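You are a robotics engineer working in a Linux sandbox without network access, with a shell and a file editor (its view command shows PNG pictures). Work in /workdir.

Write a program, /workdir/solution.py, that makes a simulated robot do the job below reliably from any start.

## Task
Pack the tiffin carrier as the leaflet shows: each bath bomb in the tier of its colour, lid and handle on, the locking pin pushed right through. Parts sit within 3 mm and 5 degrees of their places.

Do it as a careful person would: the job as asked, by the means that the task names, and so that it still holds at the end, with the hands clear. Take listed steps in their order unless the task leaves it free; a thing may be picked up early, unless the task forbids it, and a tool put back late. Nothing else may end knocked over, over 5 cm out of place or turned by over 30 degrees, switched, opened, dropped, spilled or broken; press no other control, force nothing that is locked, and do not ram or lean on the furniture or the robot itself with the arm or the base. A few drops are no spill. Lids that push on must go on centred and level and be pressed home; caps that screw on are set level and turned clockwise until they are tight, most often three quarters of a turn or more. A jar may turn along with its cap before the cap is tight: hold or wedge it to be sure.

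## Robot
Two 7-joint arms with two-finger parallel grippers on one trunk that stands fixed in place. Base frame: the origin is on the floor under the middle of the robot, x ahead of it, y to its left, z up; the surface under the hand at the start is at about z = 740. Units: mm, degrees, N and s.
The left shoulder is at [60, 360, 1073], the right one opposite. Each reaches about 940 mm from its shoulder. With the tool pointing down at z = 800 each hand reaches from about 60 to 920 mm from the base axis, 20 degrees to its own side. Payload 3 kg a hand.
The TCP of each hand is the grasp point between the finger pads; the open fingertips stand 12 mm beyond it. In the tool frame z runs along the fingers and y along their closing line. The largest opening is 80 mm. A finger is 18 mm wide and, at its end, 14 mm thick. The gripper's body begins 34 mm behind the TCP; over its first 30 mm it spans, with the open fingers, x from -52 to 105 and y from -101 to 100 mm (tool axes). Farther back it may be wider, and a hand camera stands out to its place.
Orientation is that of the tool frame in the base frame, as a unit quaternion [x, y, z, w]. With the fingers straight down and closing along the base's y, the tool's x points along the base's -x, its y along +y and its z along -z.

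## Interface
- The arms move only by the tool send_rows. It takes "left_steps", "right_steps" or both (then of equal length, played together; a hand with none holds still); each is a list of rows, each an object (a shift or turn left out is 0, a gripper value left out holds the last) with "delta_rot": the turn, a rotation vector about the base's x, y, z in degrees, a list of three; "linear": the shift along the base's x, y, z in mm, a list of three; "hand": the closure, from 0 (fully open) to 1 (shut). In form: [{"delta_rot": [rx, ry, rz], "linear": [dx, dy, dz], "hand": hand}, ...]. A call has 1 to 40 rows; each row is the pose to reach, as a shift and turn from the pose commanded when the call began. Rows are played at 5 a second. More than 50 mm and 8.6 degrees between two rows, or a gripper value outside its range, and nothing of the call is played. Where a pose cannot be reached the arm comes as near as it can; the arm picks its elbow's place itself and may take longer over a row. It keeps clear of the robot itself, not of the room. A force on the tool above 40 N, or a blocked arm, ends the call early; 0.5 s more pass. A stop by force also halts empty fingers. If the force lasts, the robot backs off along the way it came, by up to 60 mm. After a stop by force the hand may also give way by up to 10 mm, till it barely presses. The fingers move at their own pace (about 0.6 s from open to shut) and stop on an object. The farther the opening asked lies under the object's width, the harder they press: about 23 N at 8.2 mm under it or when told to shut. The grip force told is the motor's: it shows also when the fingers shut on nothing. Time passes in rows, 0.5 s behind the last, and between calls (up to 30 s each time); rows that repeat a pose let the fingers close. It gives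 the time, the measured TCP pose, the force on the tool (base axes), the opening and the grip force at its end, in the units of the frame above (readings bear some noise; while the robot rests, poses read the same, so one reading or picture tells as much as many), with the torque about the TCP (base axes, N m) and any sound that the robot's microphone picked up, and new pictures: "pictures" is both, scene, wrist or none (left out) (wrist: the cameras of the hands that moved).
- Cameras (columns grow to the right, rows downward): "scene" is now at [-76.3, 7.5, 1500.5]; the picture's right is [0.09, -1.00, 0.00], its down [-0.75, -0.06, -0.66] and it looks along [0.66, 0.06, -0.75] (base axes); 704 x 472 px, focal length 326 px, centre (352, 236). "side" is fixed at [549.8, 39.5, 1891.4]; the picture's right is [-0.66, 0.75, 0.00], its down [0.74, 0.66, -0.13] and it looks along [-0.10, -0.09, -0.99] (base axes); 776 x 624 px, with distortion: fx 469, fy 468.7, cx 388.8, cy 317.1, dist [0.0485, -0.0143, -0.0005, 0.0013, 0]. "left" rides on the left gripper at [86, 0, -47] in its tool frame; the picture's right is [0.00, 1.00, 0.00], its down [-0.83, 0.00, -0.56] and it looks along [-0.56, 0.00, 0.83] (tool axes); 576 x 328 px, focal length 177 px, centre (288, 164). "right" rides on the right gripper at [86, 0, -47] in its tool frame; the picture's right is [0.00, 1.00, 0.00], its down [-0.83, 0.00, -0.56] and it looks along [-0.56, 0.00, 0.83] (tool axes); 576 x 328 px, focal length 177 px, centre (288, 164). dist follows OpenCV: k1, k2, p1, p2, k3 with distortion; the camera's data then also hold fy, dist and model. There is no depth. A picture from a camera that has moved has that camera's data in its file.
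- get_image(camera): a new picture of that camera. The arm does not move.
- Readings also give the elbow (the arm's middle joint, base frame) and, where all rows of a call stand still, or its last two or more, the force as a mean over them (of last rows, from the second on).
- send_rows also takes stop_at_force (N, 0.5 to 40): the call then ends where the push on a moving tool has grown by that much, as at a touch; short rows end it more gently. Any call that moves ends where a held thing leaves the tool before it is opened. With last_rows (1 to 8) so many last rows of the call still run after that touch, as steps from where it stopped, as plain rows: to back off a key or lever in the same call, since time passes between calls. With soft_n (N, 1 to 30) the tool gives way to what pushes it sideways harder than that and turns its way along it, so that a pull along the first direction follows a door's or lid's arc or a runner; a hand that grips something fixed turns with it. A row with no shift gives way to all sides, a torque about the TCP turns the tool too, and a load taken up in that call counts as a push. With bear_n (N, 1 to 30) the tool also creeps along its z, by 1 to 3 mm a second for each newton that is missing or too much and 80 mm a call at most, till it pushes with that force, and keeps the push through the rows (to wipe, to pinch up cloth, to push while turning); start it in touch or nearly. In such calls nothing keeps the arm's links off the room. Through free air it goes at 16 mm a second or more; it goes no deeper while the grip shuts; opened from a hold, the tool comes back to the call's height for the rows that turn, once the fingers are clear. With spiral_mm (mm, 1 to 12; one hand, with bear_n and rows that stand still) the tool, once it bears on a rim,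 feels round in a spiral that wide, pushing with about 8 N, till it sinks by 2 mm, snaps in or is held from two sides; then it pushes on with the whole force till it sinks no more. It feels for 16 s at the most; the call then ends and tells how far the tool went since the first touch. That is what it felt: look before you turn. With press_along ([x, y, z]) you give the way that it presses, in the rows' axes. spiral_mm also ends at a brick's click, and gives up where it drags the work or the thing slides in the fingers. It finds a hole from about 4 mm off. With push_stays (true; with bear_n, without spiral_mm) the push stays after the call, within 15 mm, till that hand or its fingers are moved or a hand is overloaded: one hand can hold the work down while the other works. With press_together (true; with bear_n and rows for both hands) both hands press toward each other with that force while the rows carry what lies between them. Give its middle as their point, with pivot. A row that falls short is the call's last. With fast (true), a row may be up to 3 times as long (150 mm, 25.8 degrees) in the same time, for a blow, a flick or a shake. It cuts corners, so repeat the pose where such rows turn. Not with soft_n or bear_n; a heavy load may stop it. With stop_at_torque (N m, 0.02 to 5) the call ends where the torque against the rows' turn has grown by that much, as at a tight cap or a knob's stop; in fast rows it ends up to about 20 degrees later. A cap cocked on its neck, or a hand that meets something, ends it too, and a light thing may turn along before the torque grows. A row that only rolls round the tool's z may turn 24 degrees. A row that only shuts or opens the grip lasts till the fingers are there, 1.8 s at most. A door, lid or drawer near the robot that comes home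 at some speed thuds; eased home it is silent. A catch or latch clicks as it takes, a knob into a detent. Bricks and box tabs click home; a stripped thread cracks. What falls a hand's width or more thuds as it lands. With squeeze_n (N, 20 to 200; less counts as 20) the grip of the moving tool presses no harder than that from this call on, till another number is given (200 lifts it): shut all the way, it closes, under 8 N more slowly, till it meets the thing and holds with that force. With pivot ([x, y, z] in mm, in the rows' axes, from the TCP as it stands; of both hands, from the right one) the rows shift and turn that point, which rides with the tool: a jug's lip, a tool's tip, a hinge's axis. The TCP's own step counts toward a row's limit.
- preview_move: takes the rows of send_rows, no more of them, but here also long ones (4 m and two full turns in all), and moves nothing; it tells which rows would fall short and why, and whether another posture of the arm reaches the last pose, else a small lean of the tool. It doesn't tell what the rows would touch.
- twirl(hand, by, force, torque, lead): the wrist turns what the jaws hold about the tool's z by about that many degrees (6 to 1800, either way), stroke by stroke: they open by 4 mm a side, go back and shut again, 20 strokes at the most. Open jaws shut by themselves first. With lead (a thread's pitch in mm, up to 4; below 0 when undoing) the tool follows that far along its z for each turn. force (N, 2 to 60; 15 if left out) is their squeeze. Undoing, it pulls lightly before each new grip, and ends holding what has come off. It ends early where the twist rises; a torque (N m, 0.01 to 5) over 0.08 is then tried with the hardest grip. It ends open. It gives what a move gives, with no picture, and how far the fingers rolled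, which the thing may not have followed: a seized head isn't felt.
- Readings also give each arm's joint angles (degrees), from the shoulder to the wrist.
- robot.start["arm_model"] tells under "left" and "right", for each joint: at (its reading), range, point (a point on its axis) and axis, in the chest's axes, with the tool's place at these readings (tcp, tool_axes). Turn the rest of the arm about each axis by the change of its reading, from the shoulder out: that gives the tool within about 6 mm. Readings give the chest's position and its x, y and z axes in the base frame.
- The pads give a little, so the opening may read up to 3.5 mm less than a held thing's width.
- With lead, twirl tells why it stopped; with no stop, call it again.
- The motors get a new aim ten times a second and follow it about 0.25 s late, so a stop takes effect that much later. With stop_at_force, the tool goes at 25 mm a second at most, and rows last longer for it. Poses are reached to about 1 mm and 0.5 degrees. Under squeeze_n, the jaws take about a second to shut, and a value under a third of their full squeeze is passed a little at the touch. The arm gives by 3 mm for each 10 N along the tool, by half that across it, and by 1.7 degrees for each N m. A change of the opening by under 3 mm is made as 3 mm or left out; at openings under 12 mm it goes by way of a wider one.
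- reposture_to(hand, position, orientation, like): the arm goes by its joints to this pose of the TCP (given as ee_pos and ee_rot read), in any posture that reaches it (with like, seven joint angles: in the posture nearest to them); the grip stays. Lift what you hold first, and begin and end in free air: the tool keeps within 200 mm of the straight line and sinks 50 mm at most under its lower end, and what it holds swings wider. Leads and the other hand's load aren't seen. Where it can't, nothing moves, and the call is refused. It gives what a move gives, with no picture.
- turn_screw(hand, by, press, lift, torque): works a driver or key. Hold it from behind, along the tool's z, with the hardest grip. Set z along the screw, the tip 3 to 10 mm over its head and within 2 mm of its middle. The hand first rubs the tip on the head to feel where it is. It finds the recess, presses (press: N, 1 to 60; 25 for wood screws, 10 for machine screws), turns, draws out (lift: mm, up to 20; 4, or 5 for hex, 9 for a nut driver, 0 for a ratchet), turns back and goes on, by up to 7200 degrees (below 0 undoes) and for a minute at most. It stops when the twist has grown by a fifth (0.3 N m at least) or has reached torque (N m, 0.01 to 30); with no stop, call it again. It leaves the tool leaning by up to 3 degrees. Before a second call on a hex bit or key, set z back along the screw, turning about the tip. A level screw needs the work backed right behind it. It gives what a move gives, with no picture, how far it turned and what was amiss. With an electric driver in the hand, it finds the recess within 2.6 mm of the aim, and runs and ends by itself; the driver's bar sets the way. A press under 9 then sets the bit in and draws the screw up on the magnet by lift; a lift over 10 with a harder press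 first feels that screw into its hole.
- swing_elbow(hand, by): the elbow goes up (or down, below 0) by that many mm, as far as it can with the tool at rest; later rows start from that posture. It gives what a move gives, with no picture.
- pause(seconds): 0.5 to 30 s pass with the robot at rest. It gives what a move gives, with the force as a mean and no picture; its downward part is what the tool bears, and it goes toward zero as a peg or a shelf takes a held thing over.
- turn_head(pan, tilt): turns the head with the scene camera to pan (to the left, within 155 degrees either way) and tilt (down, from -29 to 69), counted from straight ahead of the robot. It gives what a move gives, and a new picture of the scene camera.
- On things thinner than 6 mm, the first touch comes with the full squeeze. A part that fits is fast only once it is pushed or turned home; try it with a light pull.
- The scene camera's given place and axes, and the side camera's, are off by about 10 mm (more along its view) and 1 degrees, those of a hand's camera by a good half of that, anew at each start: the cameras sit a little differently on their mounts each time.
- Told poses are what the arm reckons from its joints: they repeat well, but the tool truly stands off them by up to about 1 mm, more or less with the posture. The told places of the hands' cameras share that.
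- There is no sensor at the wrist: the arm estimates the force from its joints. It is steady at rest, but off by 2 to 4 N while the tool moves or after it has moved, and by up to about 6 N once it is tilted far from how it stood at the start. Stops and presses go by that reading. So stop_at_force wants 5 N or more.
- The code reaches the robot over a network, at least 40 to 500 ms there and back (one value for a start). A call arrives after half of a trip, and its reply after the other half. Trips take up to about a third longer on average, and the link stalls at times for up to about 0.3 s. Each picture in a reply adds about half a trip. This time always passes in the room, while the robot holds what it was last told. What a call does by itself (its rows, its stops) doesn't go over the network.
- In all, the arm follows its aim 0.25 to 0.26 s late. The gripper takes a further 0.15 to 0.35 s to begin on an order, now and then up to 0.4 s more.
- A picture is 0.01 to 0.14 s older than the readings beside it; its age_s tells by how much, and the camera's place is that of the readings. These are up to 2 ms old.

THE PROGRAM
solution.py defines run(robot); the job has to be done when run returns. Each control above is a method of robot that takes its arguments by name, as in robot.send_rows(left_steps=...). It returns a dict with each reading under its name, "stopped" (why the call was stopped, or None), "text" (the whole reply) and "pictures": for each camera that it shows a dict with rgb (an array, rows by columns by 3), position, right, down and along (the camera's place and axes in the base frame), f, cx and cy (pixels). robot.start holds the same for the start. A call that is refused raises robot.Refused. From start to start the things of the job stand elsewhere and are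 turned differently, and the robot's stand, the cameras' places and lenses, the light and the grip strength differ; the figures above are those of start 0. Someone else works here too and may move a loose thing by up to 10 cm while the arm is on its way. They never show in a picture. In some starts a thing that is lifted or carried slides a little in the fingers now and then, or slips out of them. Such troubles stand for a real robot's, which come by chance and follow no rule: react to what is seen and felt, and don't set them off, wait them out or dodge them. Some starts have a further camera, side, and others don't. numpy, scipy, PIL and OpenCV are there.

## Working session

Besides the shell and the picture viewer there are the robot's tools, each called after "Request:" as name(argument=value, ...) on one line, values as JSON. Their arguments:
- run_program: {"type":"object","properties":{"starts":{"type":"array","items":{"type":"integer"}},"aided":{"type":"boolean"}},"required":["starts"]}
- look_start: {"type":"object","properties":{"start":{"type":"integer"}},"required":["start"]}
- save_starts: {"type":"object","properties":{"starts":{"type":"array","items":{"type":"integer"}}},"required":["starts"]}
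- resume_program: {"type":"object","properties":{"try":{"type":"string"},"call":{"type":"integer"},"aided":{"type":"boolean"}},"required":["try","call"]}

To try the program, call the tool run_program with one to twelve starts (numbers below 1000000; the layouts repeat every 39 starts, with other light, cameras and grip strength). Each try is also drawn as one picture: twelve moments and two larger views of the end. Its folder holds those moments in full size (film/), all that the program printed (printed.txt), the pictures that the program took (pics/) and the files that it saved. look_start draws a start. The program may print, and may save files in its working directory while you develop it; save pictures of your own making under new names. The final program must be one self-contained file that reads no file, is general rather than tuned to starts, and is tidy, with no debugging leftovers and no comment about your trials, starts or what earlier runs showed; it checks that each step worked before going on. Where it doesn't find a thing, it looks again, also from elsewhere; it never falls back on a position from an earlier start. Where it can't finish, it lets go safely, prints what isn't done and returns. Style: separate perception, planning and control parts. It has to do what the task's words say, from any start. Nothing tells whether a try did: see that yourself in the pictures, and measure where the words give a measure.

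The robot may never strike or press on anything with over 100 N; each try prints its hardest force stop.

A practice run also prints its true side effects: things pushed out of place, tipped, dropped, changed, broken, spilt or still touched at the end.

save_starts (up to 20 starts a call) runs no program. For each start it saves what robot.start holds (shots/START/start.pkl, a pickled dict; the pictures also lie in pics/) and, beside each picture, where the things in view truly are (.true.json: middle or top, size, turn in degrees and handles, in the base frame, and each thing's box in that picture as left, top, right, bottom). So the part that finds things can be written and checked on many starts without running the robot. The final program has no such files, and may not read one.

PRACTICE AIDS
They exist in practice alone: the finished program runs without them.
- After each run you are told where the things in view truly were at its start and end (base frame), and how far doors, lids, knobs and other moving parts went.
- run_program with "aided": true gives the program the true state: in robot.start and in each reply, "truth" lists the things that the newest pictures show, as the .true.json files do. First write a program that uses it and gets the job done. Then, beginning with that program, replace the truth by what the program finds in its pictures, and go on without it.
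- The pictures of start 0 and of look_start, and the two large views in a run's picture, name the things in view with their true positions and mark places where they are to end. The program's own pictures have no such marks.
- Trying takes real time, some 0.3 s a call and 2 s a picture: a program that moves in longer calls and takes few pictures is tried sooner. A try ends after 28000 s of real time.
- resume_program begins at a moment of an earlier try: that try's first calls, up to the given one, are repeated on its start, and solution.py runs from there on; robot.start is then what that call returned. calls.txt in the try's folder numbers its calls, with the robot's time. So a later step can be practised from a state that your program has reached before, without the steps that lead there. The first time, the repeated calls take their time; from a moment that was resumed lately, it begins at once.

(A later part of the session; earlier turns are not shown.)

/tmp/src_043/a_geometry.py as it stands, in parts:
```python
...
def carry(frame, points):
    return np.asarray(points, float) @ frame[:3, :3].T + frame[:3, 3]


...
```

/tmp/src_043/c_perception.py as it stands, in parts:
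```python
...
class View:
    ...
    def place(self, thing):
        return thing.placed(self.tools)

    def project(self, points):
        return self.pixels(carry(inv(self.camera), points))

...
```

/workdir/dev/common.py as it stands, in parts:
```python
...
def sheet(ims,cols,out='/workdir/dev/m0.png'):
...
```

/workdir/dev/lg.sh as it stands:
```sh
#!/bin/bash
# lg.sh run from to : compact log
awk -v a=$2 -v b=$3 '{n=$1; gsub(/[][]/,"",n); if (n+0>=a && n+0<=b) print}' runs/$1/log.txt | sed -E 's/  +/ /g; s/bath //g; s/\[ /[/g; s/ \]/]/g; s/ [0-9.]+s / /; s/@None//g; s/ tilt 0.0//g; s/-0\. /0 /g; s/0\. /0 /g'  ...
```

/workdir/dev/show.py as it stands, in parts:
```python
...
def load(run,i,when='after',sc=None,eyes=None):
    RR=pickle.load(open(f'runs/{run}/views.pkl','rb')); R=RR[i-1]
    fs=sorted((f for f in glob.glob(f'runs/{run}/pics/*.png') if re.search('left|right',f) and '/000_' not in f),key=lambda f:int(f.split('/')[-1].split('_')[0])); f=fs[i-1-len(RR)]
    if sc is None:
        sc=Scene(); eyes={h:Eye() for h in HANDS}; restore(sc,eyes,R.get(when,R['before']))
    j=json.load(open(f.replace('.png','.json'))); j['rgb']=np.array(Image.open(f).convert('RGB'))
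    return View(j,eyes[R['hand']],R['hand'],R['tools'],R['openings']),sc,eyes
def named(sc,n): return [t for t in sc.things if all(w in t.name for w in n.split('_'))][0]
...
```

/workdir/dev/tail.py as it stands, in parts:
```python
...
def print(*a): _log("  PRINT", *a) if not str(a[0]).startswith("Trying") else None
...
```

Request:
run_program(starts=[190,191,192,193,194,195,196,197,198,199], aided=true)

```text
start 190: the program ran to its end; ended at 835 s after 445 calls; force stops 0; side effects: none; picture: runs/066_start190/film.png
truly, at the start (base frame, mm): tiffin frame middle [321.0, 12.0, 834.0], turned 66.0 degrees; green tier middle [700.0, 249.0, 759.0], turned -9.0 degrees; green bath bomb middle [360.0, -134.0, 751.0], turned -78.0 degrees; yellow tier middle [417.0, 182.0, 759.0], turned -102.0 degrees; yellow bath bomb middle [273.0, -341.0, 751.0], turned -86.0 degrees; pink tier middle [625.0, 122.0, 759.0], turned -82.0 degrees; pink bath bomb middle [268.0, -123.0, 751.0], turned -174.0 degrees; blue tier middle [408.0, 340.0, 759.0], turned 166.0 degrees; blue bath bomb middle [563.0, -24.0, 751.0], turned -150.0 degrees; tiffin lid middle [413.0, -403.0, 755.0], turned 18.0 degrees; tiffin handle middle [483.0, -220.0, 786.0], turned -82.0 degrees; locking pin middle [438.0, -211.0, 763.0], turned -85.0 degrees; leaflet middle [809.0, -65.0, 873.0], turned -93.0 degrees; handle rest middle [460.0, -205.0, 752.0], turned -85.0 degrees
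truly, at the end (base frame, mm): tiffin frame middle [321.0, 12.0, 834.0], turned 66.0 degrees; green tier middle [320.0, 12.0, 765.0], turned -114.0 degrees; green bath bomb middle [320.0, 11.0, 764.0], turned 176.0 degrees; yellow tier middle [321.0, 12.0, 799.0], turned -114.0 degrees; yellow bath bomb middle [320.0, 12.0, 798.0], turned -58.0 degrees; pink tier middle [320.0, 11.0, 833.0], turned -114.0 degrees; pink bath bomb middle [320.0, 10.0, 832.0], turned 159.0 degrees; blue tier middle [320.0, 12.0, 867.0], turned 66.0 degrees; blue bath bomb middle [321.0, 11.0, 866.0], turned 126.0 degrees; tiffin lid middle [320.0, 12.0, 895.0], turned 71.0 degrees; tiffin handle middle [320.0, 12.0, 942.0], turned -114.0 degrees; locking pin middle [322.0, 16.0, 916.0], turned 65.0 degrees
calls 445 pics 142 undone [] troubles ['227:pink bomb stayed in fingers'] moves ['231:pink tier:4']

start 191: the program ran to its end; ended at 860 s after 417 calls; force stops 0; side effects: none; picture: runs/066_start191/film.png
truly, at the start (base frame, mm): tiffin frame middle [667.0, 29.0, 834.0], turned 176.0 degrees; green tier middle [683.0, 311.0, 759.0], turned 110.0 degrees; green bath bomb middle [443.0, -6.0, 751.0], turned 177.0 degrees; yellow tier middle [523.0, 112.0, 759.0], turned -154.0 degrees; yellow bath bomb middle [589.0, -182.0, 751.0], turned -82.0 degrees; pink tier middle [679.0, 173.0, 759.0], turned -172.0 degrees; pink bath bomb middle [400.0, -147.0, 751.0], turned 106.0 degrees; blue tier middle [434.0, 249.0, 759.0], turned -89.0 degrees; blue bath bomb middle [543.0, -54.0, 751.0], turned 105.0 degrees; tiffin lid middle [525.0, -367.0, 755.0], turned 102.0 degrees; tiffin handle middle [732.0, -246.0, 782.0], turned 167.0 degrees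; locking pin middle [654.0, -182.0, 763.0], turned -87.0 degrees; handle rest middle [677.0, -177.0, 752.0], turned -87.0 degrees; leaflet middle [897.0, 58.0, 873.0], turned -84.0 degrees
truly, at the end (base frame, mm): tiffin frame middle [667.0, 29.0, 834.0], turned 177.0 degrees; green tier middle [668.0, 28.0, 765.0], turned -3.0 degrees; green bath bomb middle [667.0, 27.0, 764.0], turned 78.0 degrees; yellow tier middle [667.0, 29.0, 799.0], turned 177.0 degrees; yellow bath bomb middle [667.0, 29.0, 798.0], turned -116.0 degrees; pink tier middle [667.0, 29.0, 833.0], turned 176.0 degrees; pink bath bomb middle [668.0, 29.0, 832.0], turned 126.0 degrees; blue tier middle [666.0, 29.0, 867.0], turned -2.0 degrees; blue bath bomb middle [665.0, 30.0, 866.0], turned -152.0 degrees; tiffin lid middle [666.0, 30.0, 895.0], turned 106.0 degrees; tiffin handle middle [668.0, 29.0, 942.0], turned 177.0 degrees; locking pin middle [664.0, 29.0, 916.0], turned 177.0 degrees
calls 417 pics 134 undone [] troubles [] moves ['40:lid:98']

start 192: the program ran to its end; ended at 913 s after 481 calls; force stops 0; side effects: none; picture: runs/066_start192/film.png
truly, at the start (base frame, mm): tiffin frame middle [353.0, -31.0, 834.0], turned 33.0 degrees; green tier middle [607.0, 300.0, 759.0], turned -124.0 degrees; green bath bomb middle [471.0, -34.0, 751.0], turned 153.0 degrees; yellow tier middle [383.0, 133.0, 759.0], turned 24.0 degrees; yellow bath bomb middle [511.0, -262.0, 751.0], turned -127.0 degrees; pink tier middle [601.0, 104.0, 759.0], turned -146.0 degrees; pink bath bomb middle [362.0, -204.0, 751.0], turned -30.0 degrees; blue tier middle [385.0, 307.0, 759.0], turned 69.0 degrees; blue bath bomb middle [512.0, -134.0, 751.0],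 turned 11.0 degrees; tiffin lid middle [437.0, -436.0, 755.0], turned 131.0 degrees; tiffin handle middle [617.0, -285.0, 778.0], turned 44.0 degrees; locking pin middle [595.0, -86.0, 763.0], turned -76.0 degrees; leaflet middle [816.0, 22.0, 873.0], turned -90.0 degrees; handle rest middle [616.0, -77.0, 752.0], turned -76.0 degrees
truly, at the end (base frame, mm): tiffin frame middle [353.0, -31.0, 834.0], turned 34.0 degrees; green tier middle [353.0, -31.0, 765.0], turned -146.0 degrees; green bath bomb middle [352.0, -31.0, 764.0], turned 160.0 degrees; yellow tier middle [352.0, -31.0, 799.0], turned 33.0 degrees; yellow bath bomb middle [353.0, -32.0, 798.0], turned -111.0 degrees; pink tier middle [352.0, -31.0, 833.0], turned -147.0 degrees; pink bath bomb middle [353.0, -32.0, 832.0], turned -32.0 degrees; blue tier middle [353.0, -31.0, 867.0], turned 34.0 degrees; blue bath bomb middle [354.0, -32.0, 866.0], turned -23.0 degrees; tiffin lid middle [354.0, -31.0, 895.0], turned -168.0 degrees; tiffin handle middle [352.0, -31.0, 942.0], turned 34.0 degrees; locking pin middle [355.0, -30.0, 916.0], turned 34.0 degrees
calls 481 pics 150 undone [] troubles ['87:green bomb stayed in fingers', '88:green bomb has left fingers', '400:locking pin has left fingers'] moves ['90:green tier:4']

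start 193: the program ran to its end; ended at 1134 s after 484 calls; force stops 0; side effects: none; picture: runs/066_start193/film.png
truly, at the start (base frame, mm): tiffin frame middle [592.0, 128.0, 834.0], turned -58.0 degrees; green tier middle [616.0, 463.0, 759.0], turned 54.0 degrees; green bath bomb middle [353.0, 110.0, 751.0], turned -178.0 degrees; yellow tier middle [438.0, 257.0, 759.0], turned 117.0 degrees; yellow bath bomb middle [402.0, -275.0, 751.0], turned 177.0 degrees; pink tier middle [630.0, 296.0, 759.0], turned -85.0 degrees; pink bath bomb middle [394.0, 26.0, 751.0], turned -16.0 degrees; blue tier middle [456.0, 473.0, 759.0], turned -110.0 degrees; blue bath bomb middle [392.0, -54.0, 751.0], turned 105.0 degrees; tiffin lid middle [526.0, -244.0, 755.0], turned -89.0 degrees; tiffin handle middle [690.0, -48.0, 782.0], turned 170.0 degrees; locking pin middle [657.0, -144.0, 745.0], turned 80.0 degrees; handle rest middle [621.0, -60.0, 752.0], turned -98.0 degrees; leaflet middle [863.0, 138.0, 873.0], turned -88.0 degrees
truly, at the end (base frame, mm): tiffin frame middle [591.0, 128.0, 834.0], turned -57.0 degrees; green tier middle [591.0, 128.0, 765.0], turned -57.0 degrees; green bath bomb middle [592.0, 127.0, 764.0], turned 94.0 degrees; yellow tier middle [591.0, 128.0, 799.0], turned 123.0 degrees; yellow bath bomb middle [592.0, 128.0, 798.0], turned -159.0 degrees; pink tier middle [591.0, 128.0, 833.0], turned -57.0 degrees; pink bath bomb middle [590.0, 128.0, 832.0], turned 24.0 degrees; blue tier middle [484.0, 24.0, 759.0], turned 4.0 degrees; blue bath bomb middle [480.0, 43.0, 771.0], turned -161.0 degrees; tiffin lid middle [526.0, -244.0, 755.0], turned -89.0 degrees; tiffin handle middle [690.0, -48.0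, 782.0], turned 170.0 degrees; locking pin middle [657.0, -144.0, 745.0], turned 80.0 degrees
calls 484 pics 133 undone [blue bath bomb, blue tier, lid] troubles ['260:blue tier has left fingers', '272:an earlier step has come undone', '312:blue bomb has moved', '320:blue bomb has moved', "326:blue bomb isn't in its tier", '343:fingers missed blue bomb', "348:blue bomb isn't where it was", "365:blue bomb can't be taken as it seems to lie"] moves ['348:blue tier:33', '348:blue bath bomb:59', '413:blue tier:15', '413:blue bath bomb:10']

start 194: the program ran to its end; ended at 777 s after 479 calls; force stops 0; side effects: none; picture: runs/066_start194/film.png
truly, at the start (base frame, mm): tiffin frame middle [491.0, 86.0, 834.0], turned -174.0 degrees; green tier middle [666.0, 404.0, 759.0], turned -22.0 degrees; green bath bomb middle [462.0, -66.0, 751.0], turned 16.0 degrees; yellow tier middle [525.0, 231.0, 759.0], turned -86.0 degrees; yellow bath bomb middle [419.0, -166.0, 751.0], turned 144.0 degrees; pink tier middle [645.0, 206.0, 759.0], turned 78.0 degrees; pink bath bomb middle [580.0, -210.0, 751.0], turned -78.0 degrees; blue tier middle [499.0, 395.0, 759.0], turned 84.0 degrees; blue bath bomb middle [595.0, 32.0, 751.0], turned 28.0 degrees; tiffin lid middle [596.0, -325.0, 755.0], turned -135.0 degrees; tiffin handle middle [699.0, -203.0, 778.0], turned -90.0 degrees; locking pin middle [677.0, -16.0, 763.0], turned -87.0 degrees; handle rest middle [700.0, -12.0, 752.0], turned -87.0 degrees
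truly, at the end (base frame, mm): tiffin frame middle [493.0, 87.0, 834.0], turned -171.0 degrees; green tier middle [493.0, 87.0, 765.0], turned -171.0 degrees; green bath bomb middle [493.0, 86.0, 764.0], turned 120.0 degrees; yellow tier middle [494.0, 87.0, 799.0], turned -171.0 degrees; yellow bath bomb middle [494.0, 87.0, 798.0], turned 87.0 degrees; pink tier middle [494.0, 87.0, 833.0], turned 9.0 degrees; pink bath bomb middle [492.0, 86.0, 832.0], turned -128.0 degrees; blue tier middle [493.0, 86.0, 867.0], turned 9.0 degrees; blue bath bomb middle [493.0, 86.0, 866.0], turned -56.0 degrees; tiffin lid middle [492.0, 87.0, 895.0], turned -133.0 degrees; tiffin handle middle [493.0, 87.0, 942.0], turned -171.0 degrees; locking pin middle [490.0, 86.0, 916.0], turned -171.0 degrees
calls 479 pics 151 undone [] troubles [] moves []

start 195: the program ran to its end; ended at 1005 s after 521 calls; force stops 0; side effects: none; picture: runs/066_start195/film.png
truly, at the start (base frame, mm): tiffin frame middle [644.0, 48.0, 834.0], turned 86.0 degrees; green tier middle [724.0, 439.0, 759.0], turned -61.0 degrees; green bath bomb middle [449.0, -9.0, 751.0], turned -10.0 degrees; yellow tier middle [525.0, 249.0, 759.0], turned -100.0 degrees; yellow bath bomb middle [452.0, -192.0, 751.0], turned 158.0 degrees; pink tier middle [652.0, 247.0, 759.0], turned 175.0 degrees; pink bath bomb middle [386.0, -90.0, 751.0], turned -137.0 degrees; blue tier middle [539.0, 418.0, 759.0], turned -142.0 degrees; blue bath bomb middle [531.0, -39.0, 751.0], turned -112.0 degrees; tiffin lid middle [536.0, -355.0, 755.0], turned 97.0 degrees; tiffin handle middle [593.0, -155.0, 786.0], turned -79.0 degrees; locking pin middle [552.0, -167.0, 763.0], turned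 -79.0 degrees; handle rest middle [574.0, -159.0, 752.0], turned -79.0 degrees; leaflet middle [869.0, 126.0, 873.0], turned -97.0 degrees
truly, at the end (base frame, mm): tiffin frame middle [641.0, 43.0, 834.0], turned 89.0 degrees; green tier middle [641.0, 44.0, 765.0], turned -91.0 degrees; green bath bomb middle [642.0, 44.0, 764.0], turned -41.0 degrees; yellow tier middle [641.0, 44.0, 799.0], turned -91.0 degrees; yellow bath bomb middle [641.0, 45.0, 798.0], turned -178.0 degrees; pink tier middle [642.0, 44.0, 833.0], turned 89.0 degrees; pink bath bomb middle [642.0, 44.0, 832.0], turned 119.0 degrees; blue tier middle [642.0, 44.0, 867.0], turned -90.0 degrees; blue bath bomb middle [641.0, 45.0, 866.0], turned -5.0 degrees; tiffin lid middle [642.0, 43.0, 895.0], turned 120.0 degrees; tiffin handle middle [641.0, 44.0, 942.0], turned -91.0 degrees; locking pin middle [641.0, 40.0, 916.0], turned -91.0 degrees
calls 521 pics 170 undone [] troubles ['238:blue bomb stayed in fingers', '262:blue tier has left fingers', '273:an earlier step has come undone', '431:handle has left fingers', '476:hand met something on its way to locking pin'] moves []

start 196: the program ran to its end; ended at 676 s after 402 calls; force stops 0; side effects: none; picture: runs/066_start196/film.png
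truly, at the start (base frame, mm): tiffin frame middle [582.0, 65.0, 834.0], turned 84.0 degrees; green tier middle [562.0, 415.0, 759.0], turned -95.0 degrees; green bath bomb middle [287.0, 2.0, 751.0], turned 94.0 degrees; yellow tier middle [367.0, 98.0, 759.0], turned 90.0 degrees; yellow bath bomb middle [288.0, -210.0, 751.0], turned 171.0 degrees; pink tier middle [569.0, 221.0, 759.0], turned -89.0 degrees; pink bath bomb middle [363.0, -44.0, 751.0], turned -21.0 degrees; blue tier middle [333.0, 251.0, 759.0], turned 177.0 degrees; blue bath bomb middle [480.0, 39.0, 751.0], turned -179.0 degrees; tiffin lid middle [426.0, -218.0, 755.0], turned -108.0 degrees; tiffin handle middle [599.0, -177.0, 778.0], turned -112.0 degrees; locking pin middle [536.0, -154.0, 763.0], turned -79.0 degrees; handle rest middle [558.0, -146.0, 752.0], turned -79.0 degrees; leaflet middle [789.0, 44.0, 873.0], turned -92.0 degrees
truly, at the end (base frame, mm): tiffin frame middle [582.0, 65.0, 834.0], turned 84.0 degrees; green tier middle [582.0, 65.0, 765.0], turned -96.0 degrees; green bath bomb middle [581.0, 65.0, 764.0], turned 87.0 degrees; yellow tier middle [582.0, 65.0, 799.0], turned 84.0 degrees; yellow bath bomb middle [582.0, 66.0, 798.0], turned 177.0 degrees; pink tier middle [582.0, 65.0, 833.0], turned -96.0 degrees; pink bath bomb middle [581.0, 65.0, 832.0], turned -4.0 degrees; blue tier middle [581.0, 64.0, 867.0], turned 84.0 degrees; blue bath bomb middle [581.0, 63.0, 866.0], turned 122.0 degrees; tiffin lid middle [581.0, 64.0, 895.0], turned -113.0 degrees; tiffin handle middle [582.0, 65.0, 942.0], turned -96.0 degrees; locking pin middle [581.0, 62.0, 916.0], turned -96.0 degrees
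calls 402 pics 129 undone [] troubles ["58:green bomb isn't where it was", '198:pink bomb stayed in fingers'] moves ['58:green bath bomb:53']

start 197: the program ran to its end; ended at 729 s after 463 calls; force stops 0; side effects: none; picture: runs/066_start197/film.png
truly, at the start (base frame, mm): tiffin frame middle [460.0, 54.0, 834.0], turned 81.0 degrees; green tier middle [586.0, 360.0, 759.0], turned -88.0 degrees; green bath bomb middle [322.0, -22.0, 751.0], turned -16.0 degrees; yellow tier middle [355.0, 231.0, 759.0], turned 78.0 degrees; yellow bath bomb middle [383.0, -223.0, 751.0], turned -73.0 degrees; pink tier middle [589.0, 163.0, 759.0], turned 178.0 degrees; pink bath bomb middle [310.0, -99.0, 751.0], turned 105.0 degrees; blue tier middle [357.0, 370.0, 759.0], turned -80.0 degrees; blue bath bomb middle [454.0, -58.0, 751.0], turned 7.0 degrees; tiffin lid middle [592.0, -257.0, 755.0], turned -109.0 degrees; tiffin handle middle [605.0, -64.0, 782.0], turned 139.0 degrees; locking pin middle [521.0, -110.0, 745.0], turned -80.0 degrees; leaflet middle [795.0, 93.0, 873.0], turned -91.0 degrees; handle rest middle [566.0, -92.0, 752.0], turned -76.0 degrees
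truly, at the end (base frame, mm): tiffin frame middle [460.0, 53.0, 834.0], turned 81.0 degrees; green tier middle [460.0, 53.0, 765.0], turned -99.0 degrees; green bath bomb middle [460.0, 53.0, 764.0], turned -38.0 degrees; yellow tier middle [461.0, 53.0, 799.0], turned 82.0 degrees; yellow bath bomb middle [460.0, 53.0, 798.0], turned -20.0 degrees; pink tier middle [461.0, 53.0, 833.0], turned 81.0 degrees; pink bath bomb middle [460.0, 53.0, 832.0], turned 17.0 degrees; blue tier middle [460.0, 54.0, 867.0], turned -98.0 degrees; blue bath bomb middle [460.0, 53.0, 866.0], turned -23.0 degrees; tiffin lid middle [460.0, 53.0, 895.0], turned -82.0 degrees; tiffin handle middle [460.0, 53.0, 942.0], turned 82.0 degrees; locking pin middle [460.0, 50.0, 916.0], turned -98.0 degrees
calls 463 pics 149 undone [] troubles ["131:yellow bomb isn't where it was", "325:blue tier can't be made out in hand"] moves ['131:yellow bath bomb:80', '134:yellow bath bomb:16']

start 198: the program ran to its end; ended at 703 s after 442 calls; force stops 0; side effects: none; picture: runs/066_start198/film.png
truly, at the start (base frame, mm): tiffin frame middle [597.0, 156.0, 834.0], turned -102.0 degrees; green tier middle [761.0, 459.0, 759.0], turned -23.0 degrees; green bath bomb middle [493.0, 47.0, 751.0], turned -82.0 degrees; yellow tier middle [544.0, 318.0, 759.0], turned -7.0 degrees; yellow bath bomb middle [527.0, -151.0, 751.0], turned 117.0 degrees; pink tier middle [762.0, 197.0, 759.0], turned 149.0 degrees; pink bath bomb middle [639.0, -82.0, 751.0], turned -65.0 degrees; blue tier middle [578.0, 467.0, 759.0], turned -62.0 degrees; blue bath bomb middle [600.0, 15.0, 751.0], turned 96.0 degrees; tiffin lid middle [725.0, -215.0, 755.0], turned -138.0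 degrees; tiffin handle middle [862.0, -119.0, 778.0], turned 72.0 degrees; locking pin middle [741.0, -66.0, 753.0], turned -96.0 degrees; handle rest middle [736.0, -28.0, 752.0], turned -96.0 degrees
truly, at the end (base frame, mm): tiffin frame middle [597.0, 156.0, 834.0], turned -103.0 degrees; green tier middle [597.0, 157.0, 765.0], turned -103.0 degrees; green bath bomb middle [597.0, 157.0, 764.0], turned -114.0 degrees; yellow tier middle [597.0, 157.0, 799.0], turned -103.0 degrees; yellow bath bomb middle [596.0, 156.0, 798.0], turned 12.0 degrees; pink tier middle [597.0, 157.0, 833.0], turned 77.0 degrees; pink bath bomb middle [597.0, 157.0, 832.0], turned -100.0 degrees; blue tier middle [597.0, 156.0, 867.0], turned -103.0 degrees; blue bath bomb middle [596.0, 156.0, 866.0], turned 48.0 degrees; tiffin lid middle [596.0, 155.0, 895.0], turned -128.0 degrees; tiffin handle middle [598.0, 156.0, 942.0], turned 77.0 degrees; locking pin middle [597.0, 153.0, 916.0], turned -103.0 degrees
calls 442 pics 143 undone [] troubles ["315:blue tier can't be made out in hand"] moves []

start 199: the program ran to its end; ended at 792 s after 421 calls; force stops 0; side effects: none; picture: runs/066_start199/film.png
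truly, at the start (base frame, mm): tiffin frame middle [404.0, 64.0, 834.0], turned -83.0 degrees; green tier middle [653.0, 400.0, 759.0], turned 122.0 degrees; green bath bomb middle [299.0, 49.0, 751.0], turned -141.0 degrees; yellow tier middle [353.0, 204.0, 759.0], turned -76.0 degrees; yellow bath bomb middle [290.0, -161.0, 751.0], turned 80.0 degrees; pink tier middle [497.0, 266.0, 759.0], turned 146.0 degrees; pink bath bomb middle [297.0, -46.0, 751.0], turned -2.0 degrees; blue tier middle [315.0, 400.0, 759.0], turned 79.0 degrees; blue bath bomb middle [464.0, -97.0, 751.0], turned 20.0 degrees; tiffin lid middle [579.0, -263.0, 755.0], turned -100.0 degrees; tiffin handle middle [596.0, -146.0, 778.0], turned 52.0 degrees; locking pin middle [577.0, -40.0, 763.0], turned -81.0 degrees; leaflet middle [803.0, 2.0, 873.0], turned -94.0 degrees; handle rest middle [599.0, -33.0, 752.0], turned -81.0 degrees
truly, at the end (base frame, mm): tiffin frame middle [404.0, 64.0, 834.0], turned -83.0 degrees; green tier middle [403.0, 65.0, 765.0], turned 97.0 degrees; green bath bomb middle [403.0, 65.0, 764.0], turned -145.0 degrees; yellow tier middle [403.0, 64.0, 799.0], turned -83.0 degrees; yellow bath bomb middle [402.0, 65.0, 798.0], turned -6.0 degrees; pink tier middle [404.0, 64.0, 833.0], turned 97.0 degrees; pink bath bomb middle [404.0, 65.0, 832.0], turned -63.0 degrees; blue tier middle [404.0, 64.0, 867.0], turned 97.0 degrees; blue bath bomb middle [403.0, 64.0, 866.0], turned -47.0 degrees; tiffin lid middle [404.0, 64.0, 895.0], turned -80.0 degrees; tiffin handle middle [404.0, 65.0, 942.0], turned 97.0 degrees; locking pin middle [405.0, 61.0, 916.0], turned -83.0 degrees
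calls 421 pics 132 undone [] troubles ['322:lid has left fingers'] moves ['325:lid:2']
```

```bash
cd /workdir && F='slide True\|cpu\|elbow\|left \[\|reposture\|route\| go \|align\|SOUND\|track\|ADVANCE'; dev/lg.sh 066_start193 252 370 "$F" 170 | sed -E "s/'size': \[[^]]*\], //; s/, 'foot_top_z.*//" | head -70
```

```text
[252] pic [76] blue tier [455.9 472.8 740.] yaw 69.8 sup 0.80/139 ERR [-0.1 -0.2 0.] -0.2
[252] in_tier 76 blue tier True [-0.5 0.5] ERR [0.2 0.5 -0.8]
[254] pic [76, 77] blue tier [455.7 472.6 740.] yaw 69.7 sup 0.80/283 ERR [-0.3 -0.4 0.] -0.3
[256] grip left 0 -> 3.2 34.7
[258] pic [78] blue tier@left slip [-2.1 -0.1 5.6 3.3 0 -2.] sup 0.81/152 ERR [-0.2 0.5 -0.5] 0.1 T4
[260] STOPPED send_rows stopped in row 11 (left hand): the held thing left the tool; the commanded pose is now the
[260] LOSE blue tier {'name': 'blue tier', 'centre': [500.0, 52.0, 759.0], 'yaw': 78.0, 'tilt': 0
[260] TROUBLE the blue tier has left the fingers
[266] FIND [79, 80] blue tier 0.7417218543046358 ERR [-1.2 -0.2 0.] 0.1
[267] grip left 16 -> 16.0 0.0
[272] pic [81] blue tier [499.8 52. 740.] yaw -102.2 sup 0.70/139 ERR [-0.2 0 -0.] -0.2
[272] in_tier 81 blue tier True [15. 9.5] ERR [-1.1 1.3 -15.8] T52
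[272] TROUBLE an earlier step has come undone
[273] grip left 16 -> 16.0 0.1
[275] pic [82] blue tier [499.8 52.1 740.] yaw -102.2 sup 0.65/141 ERR [-0.2 0.1 -0.] -0.2
[275] in_tier 82 blue tier True [15. 9.5] ERR [-1. 1.4 -15.8] T52
[277] pic [82, 83] blue tier [499.7 52.4 740.] yaw -102.2 sup 0.65/284 ERR [-0.3 0.4 -0.] -0.2
[279] grip left 0 -> 3.2 34.5
[281] pic [84] blue tier@left slip [-0.8 -0.8 0.9 -0.3 0.3 -0.9] sup 0.58/153 ERR [0 0.2 -0.5] -0.2
[283] pic [85] blue tier@left slip [-1.7 -0.4 0.3 -0.1 0.3 -1.2] sup 0.61/154 ERR [-0.5 0.9 -1.] -0.3 T1
[285] pic [86] blue tier@left slip [-1.6 -0.5 0.3 0 0.5 -1.2] sup 0.60/153 ERR [-0.1 0 -0.3] -0.3
[287] grip left 12.2 -> 12.2 0.1
[289] pic [87] blue tier [459.5 0.3 740.] yaw -179.8 sup 0.63/142 ERR [-0.5 0.3 0.] 0.2
[290] in_tier 88 blue tier True [14.5 10.] ERR [0.9 0.3 -15.8] T51
[292] pic [88, 89] blue tier [459.5 0.3 740.] yaw -179.7 sup 0.69/297 ERR [-0.5 0.3 0.] 0.3
[292] in_tier 89 blue tier False [14.5 10.] ERR [1. 0.2 -15.8] T51
[296] pic [88, 89, 90] blue tier [459.5 0.2 740.] yaw -179.9 sup 0.67/445 ERR [-0.5 0.2 0.] 0.1
[296] in_tier 90 blue tier False [14.5 10.] ERR [1. 0.1 -15.8] T51
[299] pic [88, 89, 90, 91] blue tier [459.4 0.2 740.] yaw -180.0 sup 0.69/578 ERR [-0.6 0.2 0.] 0.0
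[299] in_tier 91 blue tier False [14.5 10.] ERR [0.9 0.2 -15.8] T51
[300] grip right 44 -> 43.9 0.0
[312] pic [92] blue tier [459. -0.7 740.] yaw -179.8 sup 0.82/148 ERR [-1. -0.7 0.] 0.2
[312] in_tier 92 blue tier True [11. 3.5] ERR [4. 5.7 -15.8] T51
[312] TROUBLE the blue bomb has moved
[313] grip left 44 -> 44.3 0.0
[320] pic [93] blue tier [459.4 -0.1 740.] yaw 180.0 sup 0.75/154 ERR [-0.6 -0.1 0.] -0.0
[320] in_tier 93 blue tier True [5.5 10.5] ERR [9.9 -0.6 -15.8] T51
[320] TROUBLE the blue bomb has moved
[321] grip right 44 -> 43.9 0.0
[326] pic [94] blue tier [459.1 -0.6 740.] yaw -179.7 sup 0.92/151 ERR [-0.9 -0.6 0.] 0.3
[326] in_tier 94 blue tier False [5.5 10.5] ERR [9.7 -1.1 -15.8] T51
[326] LOSE blue bomb {'name': 'blue bomb', 'centre': [444.0, -10.0, 773.0], 'yaw': -55.0, 'tilt': 51
[326] TROUBLE the blue bomb isn't in its tier
[330] in_tier 95 blue tier False [453.7 -11.1] ERR [9.7 -1.1 -22.8] T51
[330] in_tier 96 blue tier False [453.7 -11.1] ERR [9.7 -1.1 -22.8] T51
[330] FIND [95, 96] blue bomb 0.0 ERR [9.7 -1.1 -22.8] T51
[332] in_tier 96 blue tier False [453.7 -11.1] ERR [9.7 -1.1 -22.8] T51
[332] in_tier 97 blue tier True [15. 9.] ERR [0.6 0.8 -15.8] T51
[332] FIND [95, 96, 97] blue bomb 0.0 ERR [9.7 -1.1 -22.8] T51
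[332] FALLEN [95, 96, 97] blue bomb [458. -20.9 769.3] yaw 92.6 tilt 90.9 0.82 ERR [24.2 -10.5 -3.9] T51 2s
[333] grip right 62 -> 61.9 0.0
[337] pic [98] blue bomb [457.1 -12.6 773.] yaw 92.0 tilt 90.9 sup 0.52/24 ERR [23.4 -2.2 -0.2] T51
[339] pic [98, 99] blue bomb [456.1 -12.2 771.1] yaw 91.0 tilt 91.0 sup 0.47/48 ERR [22.3 -2. -2.1] T51
[341] grip right 0 -> 3.8 34.7
[342] grip right 15.8 -> 15.7 0.0
[343] TROUBLE the fingers missed the blue bomb
[344] grip right 36 -> 35.6 0.0
[348] TRUEMOVE blue tier [460 0 759. 0 0.] -> [471. 31. 759. -18. 0.] tool [467.9 13.7 842.3]
[348] TRUEMOVE blue bomb [444. -10 773. -55. 51.] -> [484. 34. 772. 171. 90.] tool [467.9 13.7 842.3]
[348] FIND [100] blue bomb 0.0 ERR [-17.7 -46. -1.1] T90
[348] LOSE blue bomb {'name': 'blue bomb', 'centre': [484.0, 34.0, 772.0], 'yaw': 171.0, 'tilt': 90
[348] TROUBLE the blue bomb isn't where it was
[355] FIND [102, 103] blue tier 0.7142857142857143 ERR [-0.3 0 0.] 0.1
[357] FIND [102, 103, 104] blue tier 0.7083333333333334 ERR [-0.4 -0.2 0.] -0.5
[357] FALLEN [102, 103, 104] blue tier [470.6 30.8 740.] yaw -18.5 0.0 ERR [-0.4 -0.2 0.] -0.5 5s
[363] in_tier 105 blue tier False [456.1 -12.2] ERR [-17.7 -46. -1.1] T90
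[363] in_tier 106 blue tier False [456.1 -12.2] ERR [-17.7 -46. -1.1] T90
[363] FIND [105, 106] blue bomb 0.0 ERR [-17.7 -46. -1.1] T90
[365] in_tier 106 blue tier False [456.1 -12.2] ERR [-17.7 -46. -1.1] T90
[365] in_tier 107 blue tier False [456.1 -12.2] ERR [-17.7 -46. -1.1] T90
```

```bash
cd /workdir && python dev/show.py 066_start193 81:blue_tier 88:blue_tier 89:blue_tier 92:blue_tier 94:blue_tier 97:blue_tier 105:blue_tier 106:blue_tier sc=3 cols=4 raw=1 && python -c "
from PIL import Image; print(Image.open('/workdir/dev/m0.png').size)"; cat dev/common.py | head -40
```

```text
(6928, 1976)
import sys,glob,json,pickle,time,os,re
os.environ.setdefault('OMP_NUM_THREADS','1'); os.environ.setdefault('OPENBLAS_NUM_THREADS','1')
for f in sorted(glob.glob('/workdir/src/[a-f]_*.py')): exec(compile(open(f).read(),f,'exec'))
from PIL import Image, ImageDraw
cv2.setNumThreads(1)
np.set_printoptions(suppress=True,linewidth=200,precision=2)
MOUNT0=pose((85.8,0,-47.7),np.array([[0,1,0],[-0.8263,0,-0.5632],[-0.5632,0,0.8263]]).T)
def LV(f,eyes,opening=80):
    j=json.load(open(f.replace('.png','.json'))); j['rgb']=np.array(Image.open(f).convert('RGB')); h='left' if 'left' in f else 'right'
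    v=View(j,eyes[h],h,{},{h:opening}); v.tools[h]=v.told@inv(MOUNT0); v.name=f; return v
def truth(s):
    T={}
    for f in glob.glob(f'/workdir/shots/{s%39}/pics/*.true.json'):
        for t in json.load(open(f))['things']: T[t['name'].replace('tiffin ','')]=t
    return T
def summary(thing,placed):
    c=carry(placed,(thing.corners.min(0)+thing.corners.max(0))/2); return c,bearing(placed[:,0]),angle_between(placed[:3,2],Z)
def overlay(v,scene,things,sc=3,pad=12,gain=1.4,full=False):
    cs=[Contour(v,t,scene.known()) for t in things if t.known]; cs=[c for c in cs if len(c)]
    im=cv2.resize(np.clip(v.rgb*gain,0,255).astype(np.uint8),None,fx=sc,fy=sc,interpolation=cv2.INTER_CUBIC); A=[]
    for c in cs:
        px=v.project(carry(v.place(c.thing),c.local)); o,w=c.measure(2); A.append(px)
        for p,oo,ww in zip(px,o,w): cv2.circle(im,tuple(((p+.5)*sc-.5).round().astype(int)),1 if sc>1.6 else 0,(0,255,255) if ww>.25 and abs(oo)<1.3 else (255,0,0),-1)
    if A and not full:
        A=np.vstack(A); a=np.maximum((A.min(0)-pad)*sc,0).astype(int); b=((A.max(0)+pad)*sc).astype(int); im=im[a[1]:b[1],a[0]:b[0]]
    return Image.fromarray(im).rotate(180)
def sheet(ims,cols,out='/workdir/dev/m0.png'):
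    rows=[ims[i:i+cols] for i in range(0,len(ims),cols)]
    W=Image.new('RGB',(max(sum(i.width+4 for i in r) for r in rows),sum(max(i.height for i in r)+4 for r in rows))); y=0
    for r in rows:
        x=0
        for i in r: W.paste(i,(x,y)); x+=i.width+4
        y+=max(i.height for i in r)+4
    W.save(out)
```

View /workdir/dev/m0.png

```text
read_image /workdir/dev/m0.png failed: ret.returncode=1, ret.stderr=b'convert: the picture is 6928x1976 pixels; each side may be at most 4096\n'
```

```bash
cd /workdir && cat > dev/crop.py <<'E'
# crop.py run thing idx... : raw crops around the thing's believed place
import sys; args=sys.argv[1:]; sys.argv=['x']
exec(open('/workdir/dev/show.py').read())
ims=[]
for i in args[2:]:
    v,sc,_=load(args[0],int(i)); t=named(sc,args[1]); px=v.project(carry(v.place(t),t.corners)); c=(px.min(0)+px.max(0))/2; r=np.ptp(px,axis=0).max()/2+8
    im=Image.fromarray(np.clip(v.rgb*1.3,0,255).astype(np.uint8)).crop((*(c-r).astype(int),*(c+r).astype(int))).resize((330,330),Image.BICUBIC).rotate(180)
    ImageDraw.Draw(im).text((2,2),i,fill=(255,255,0)); ims.append(im)
sheet(ims,5)
E
python dev/crop.py 066_start193 blue_tier 81 88 89 92 93 94 97 105 106 107
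```

```text
(no output)
```

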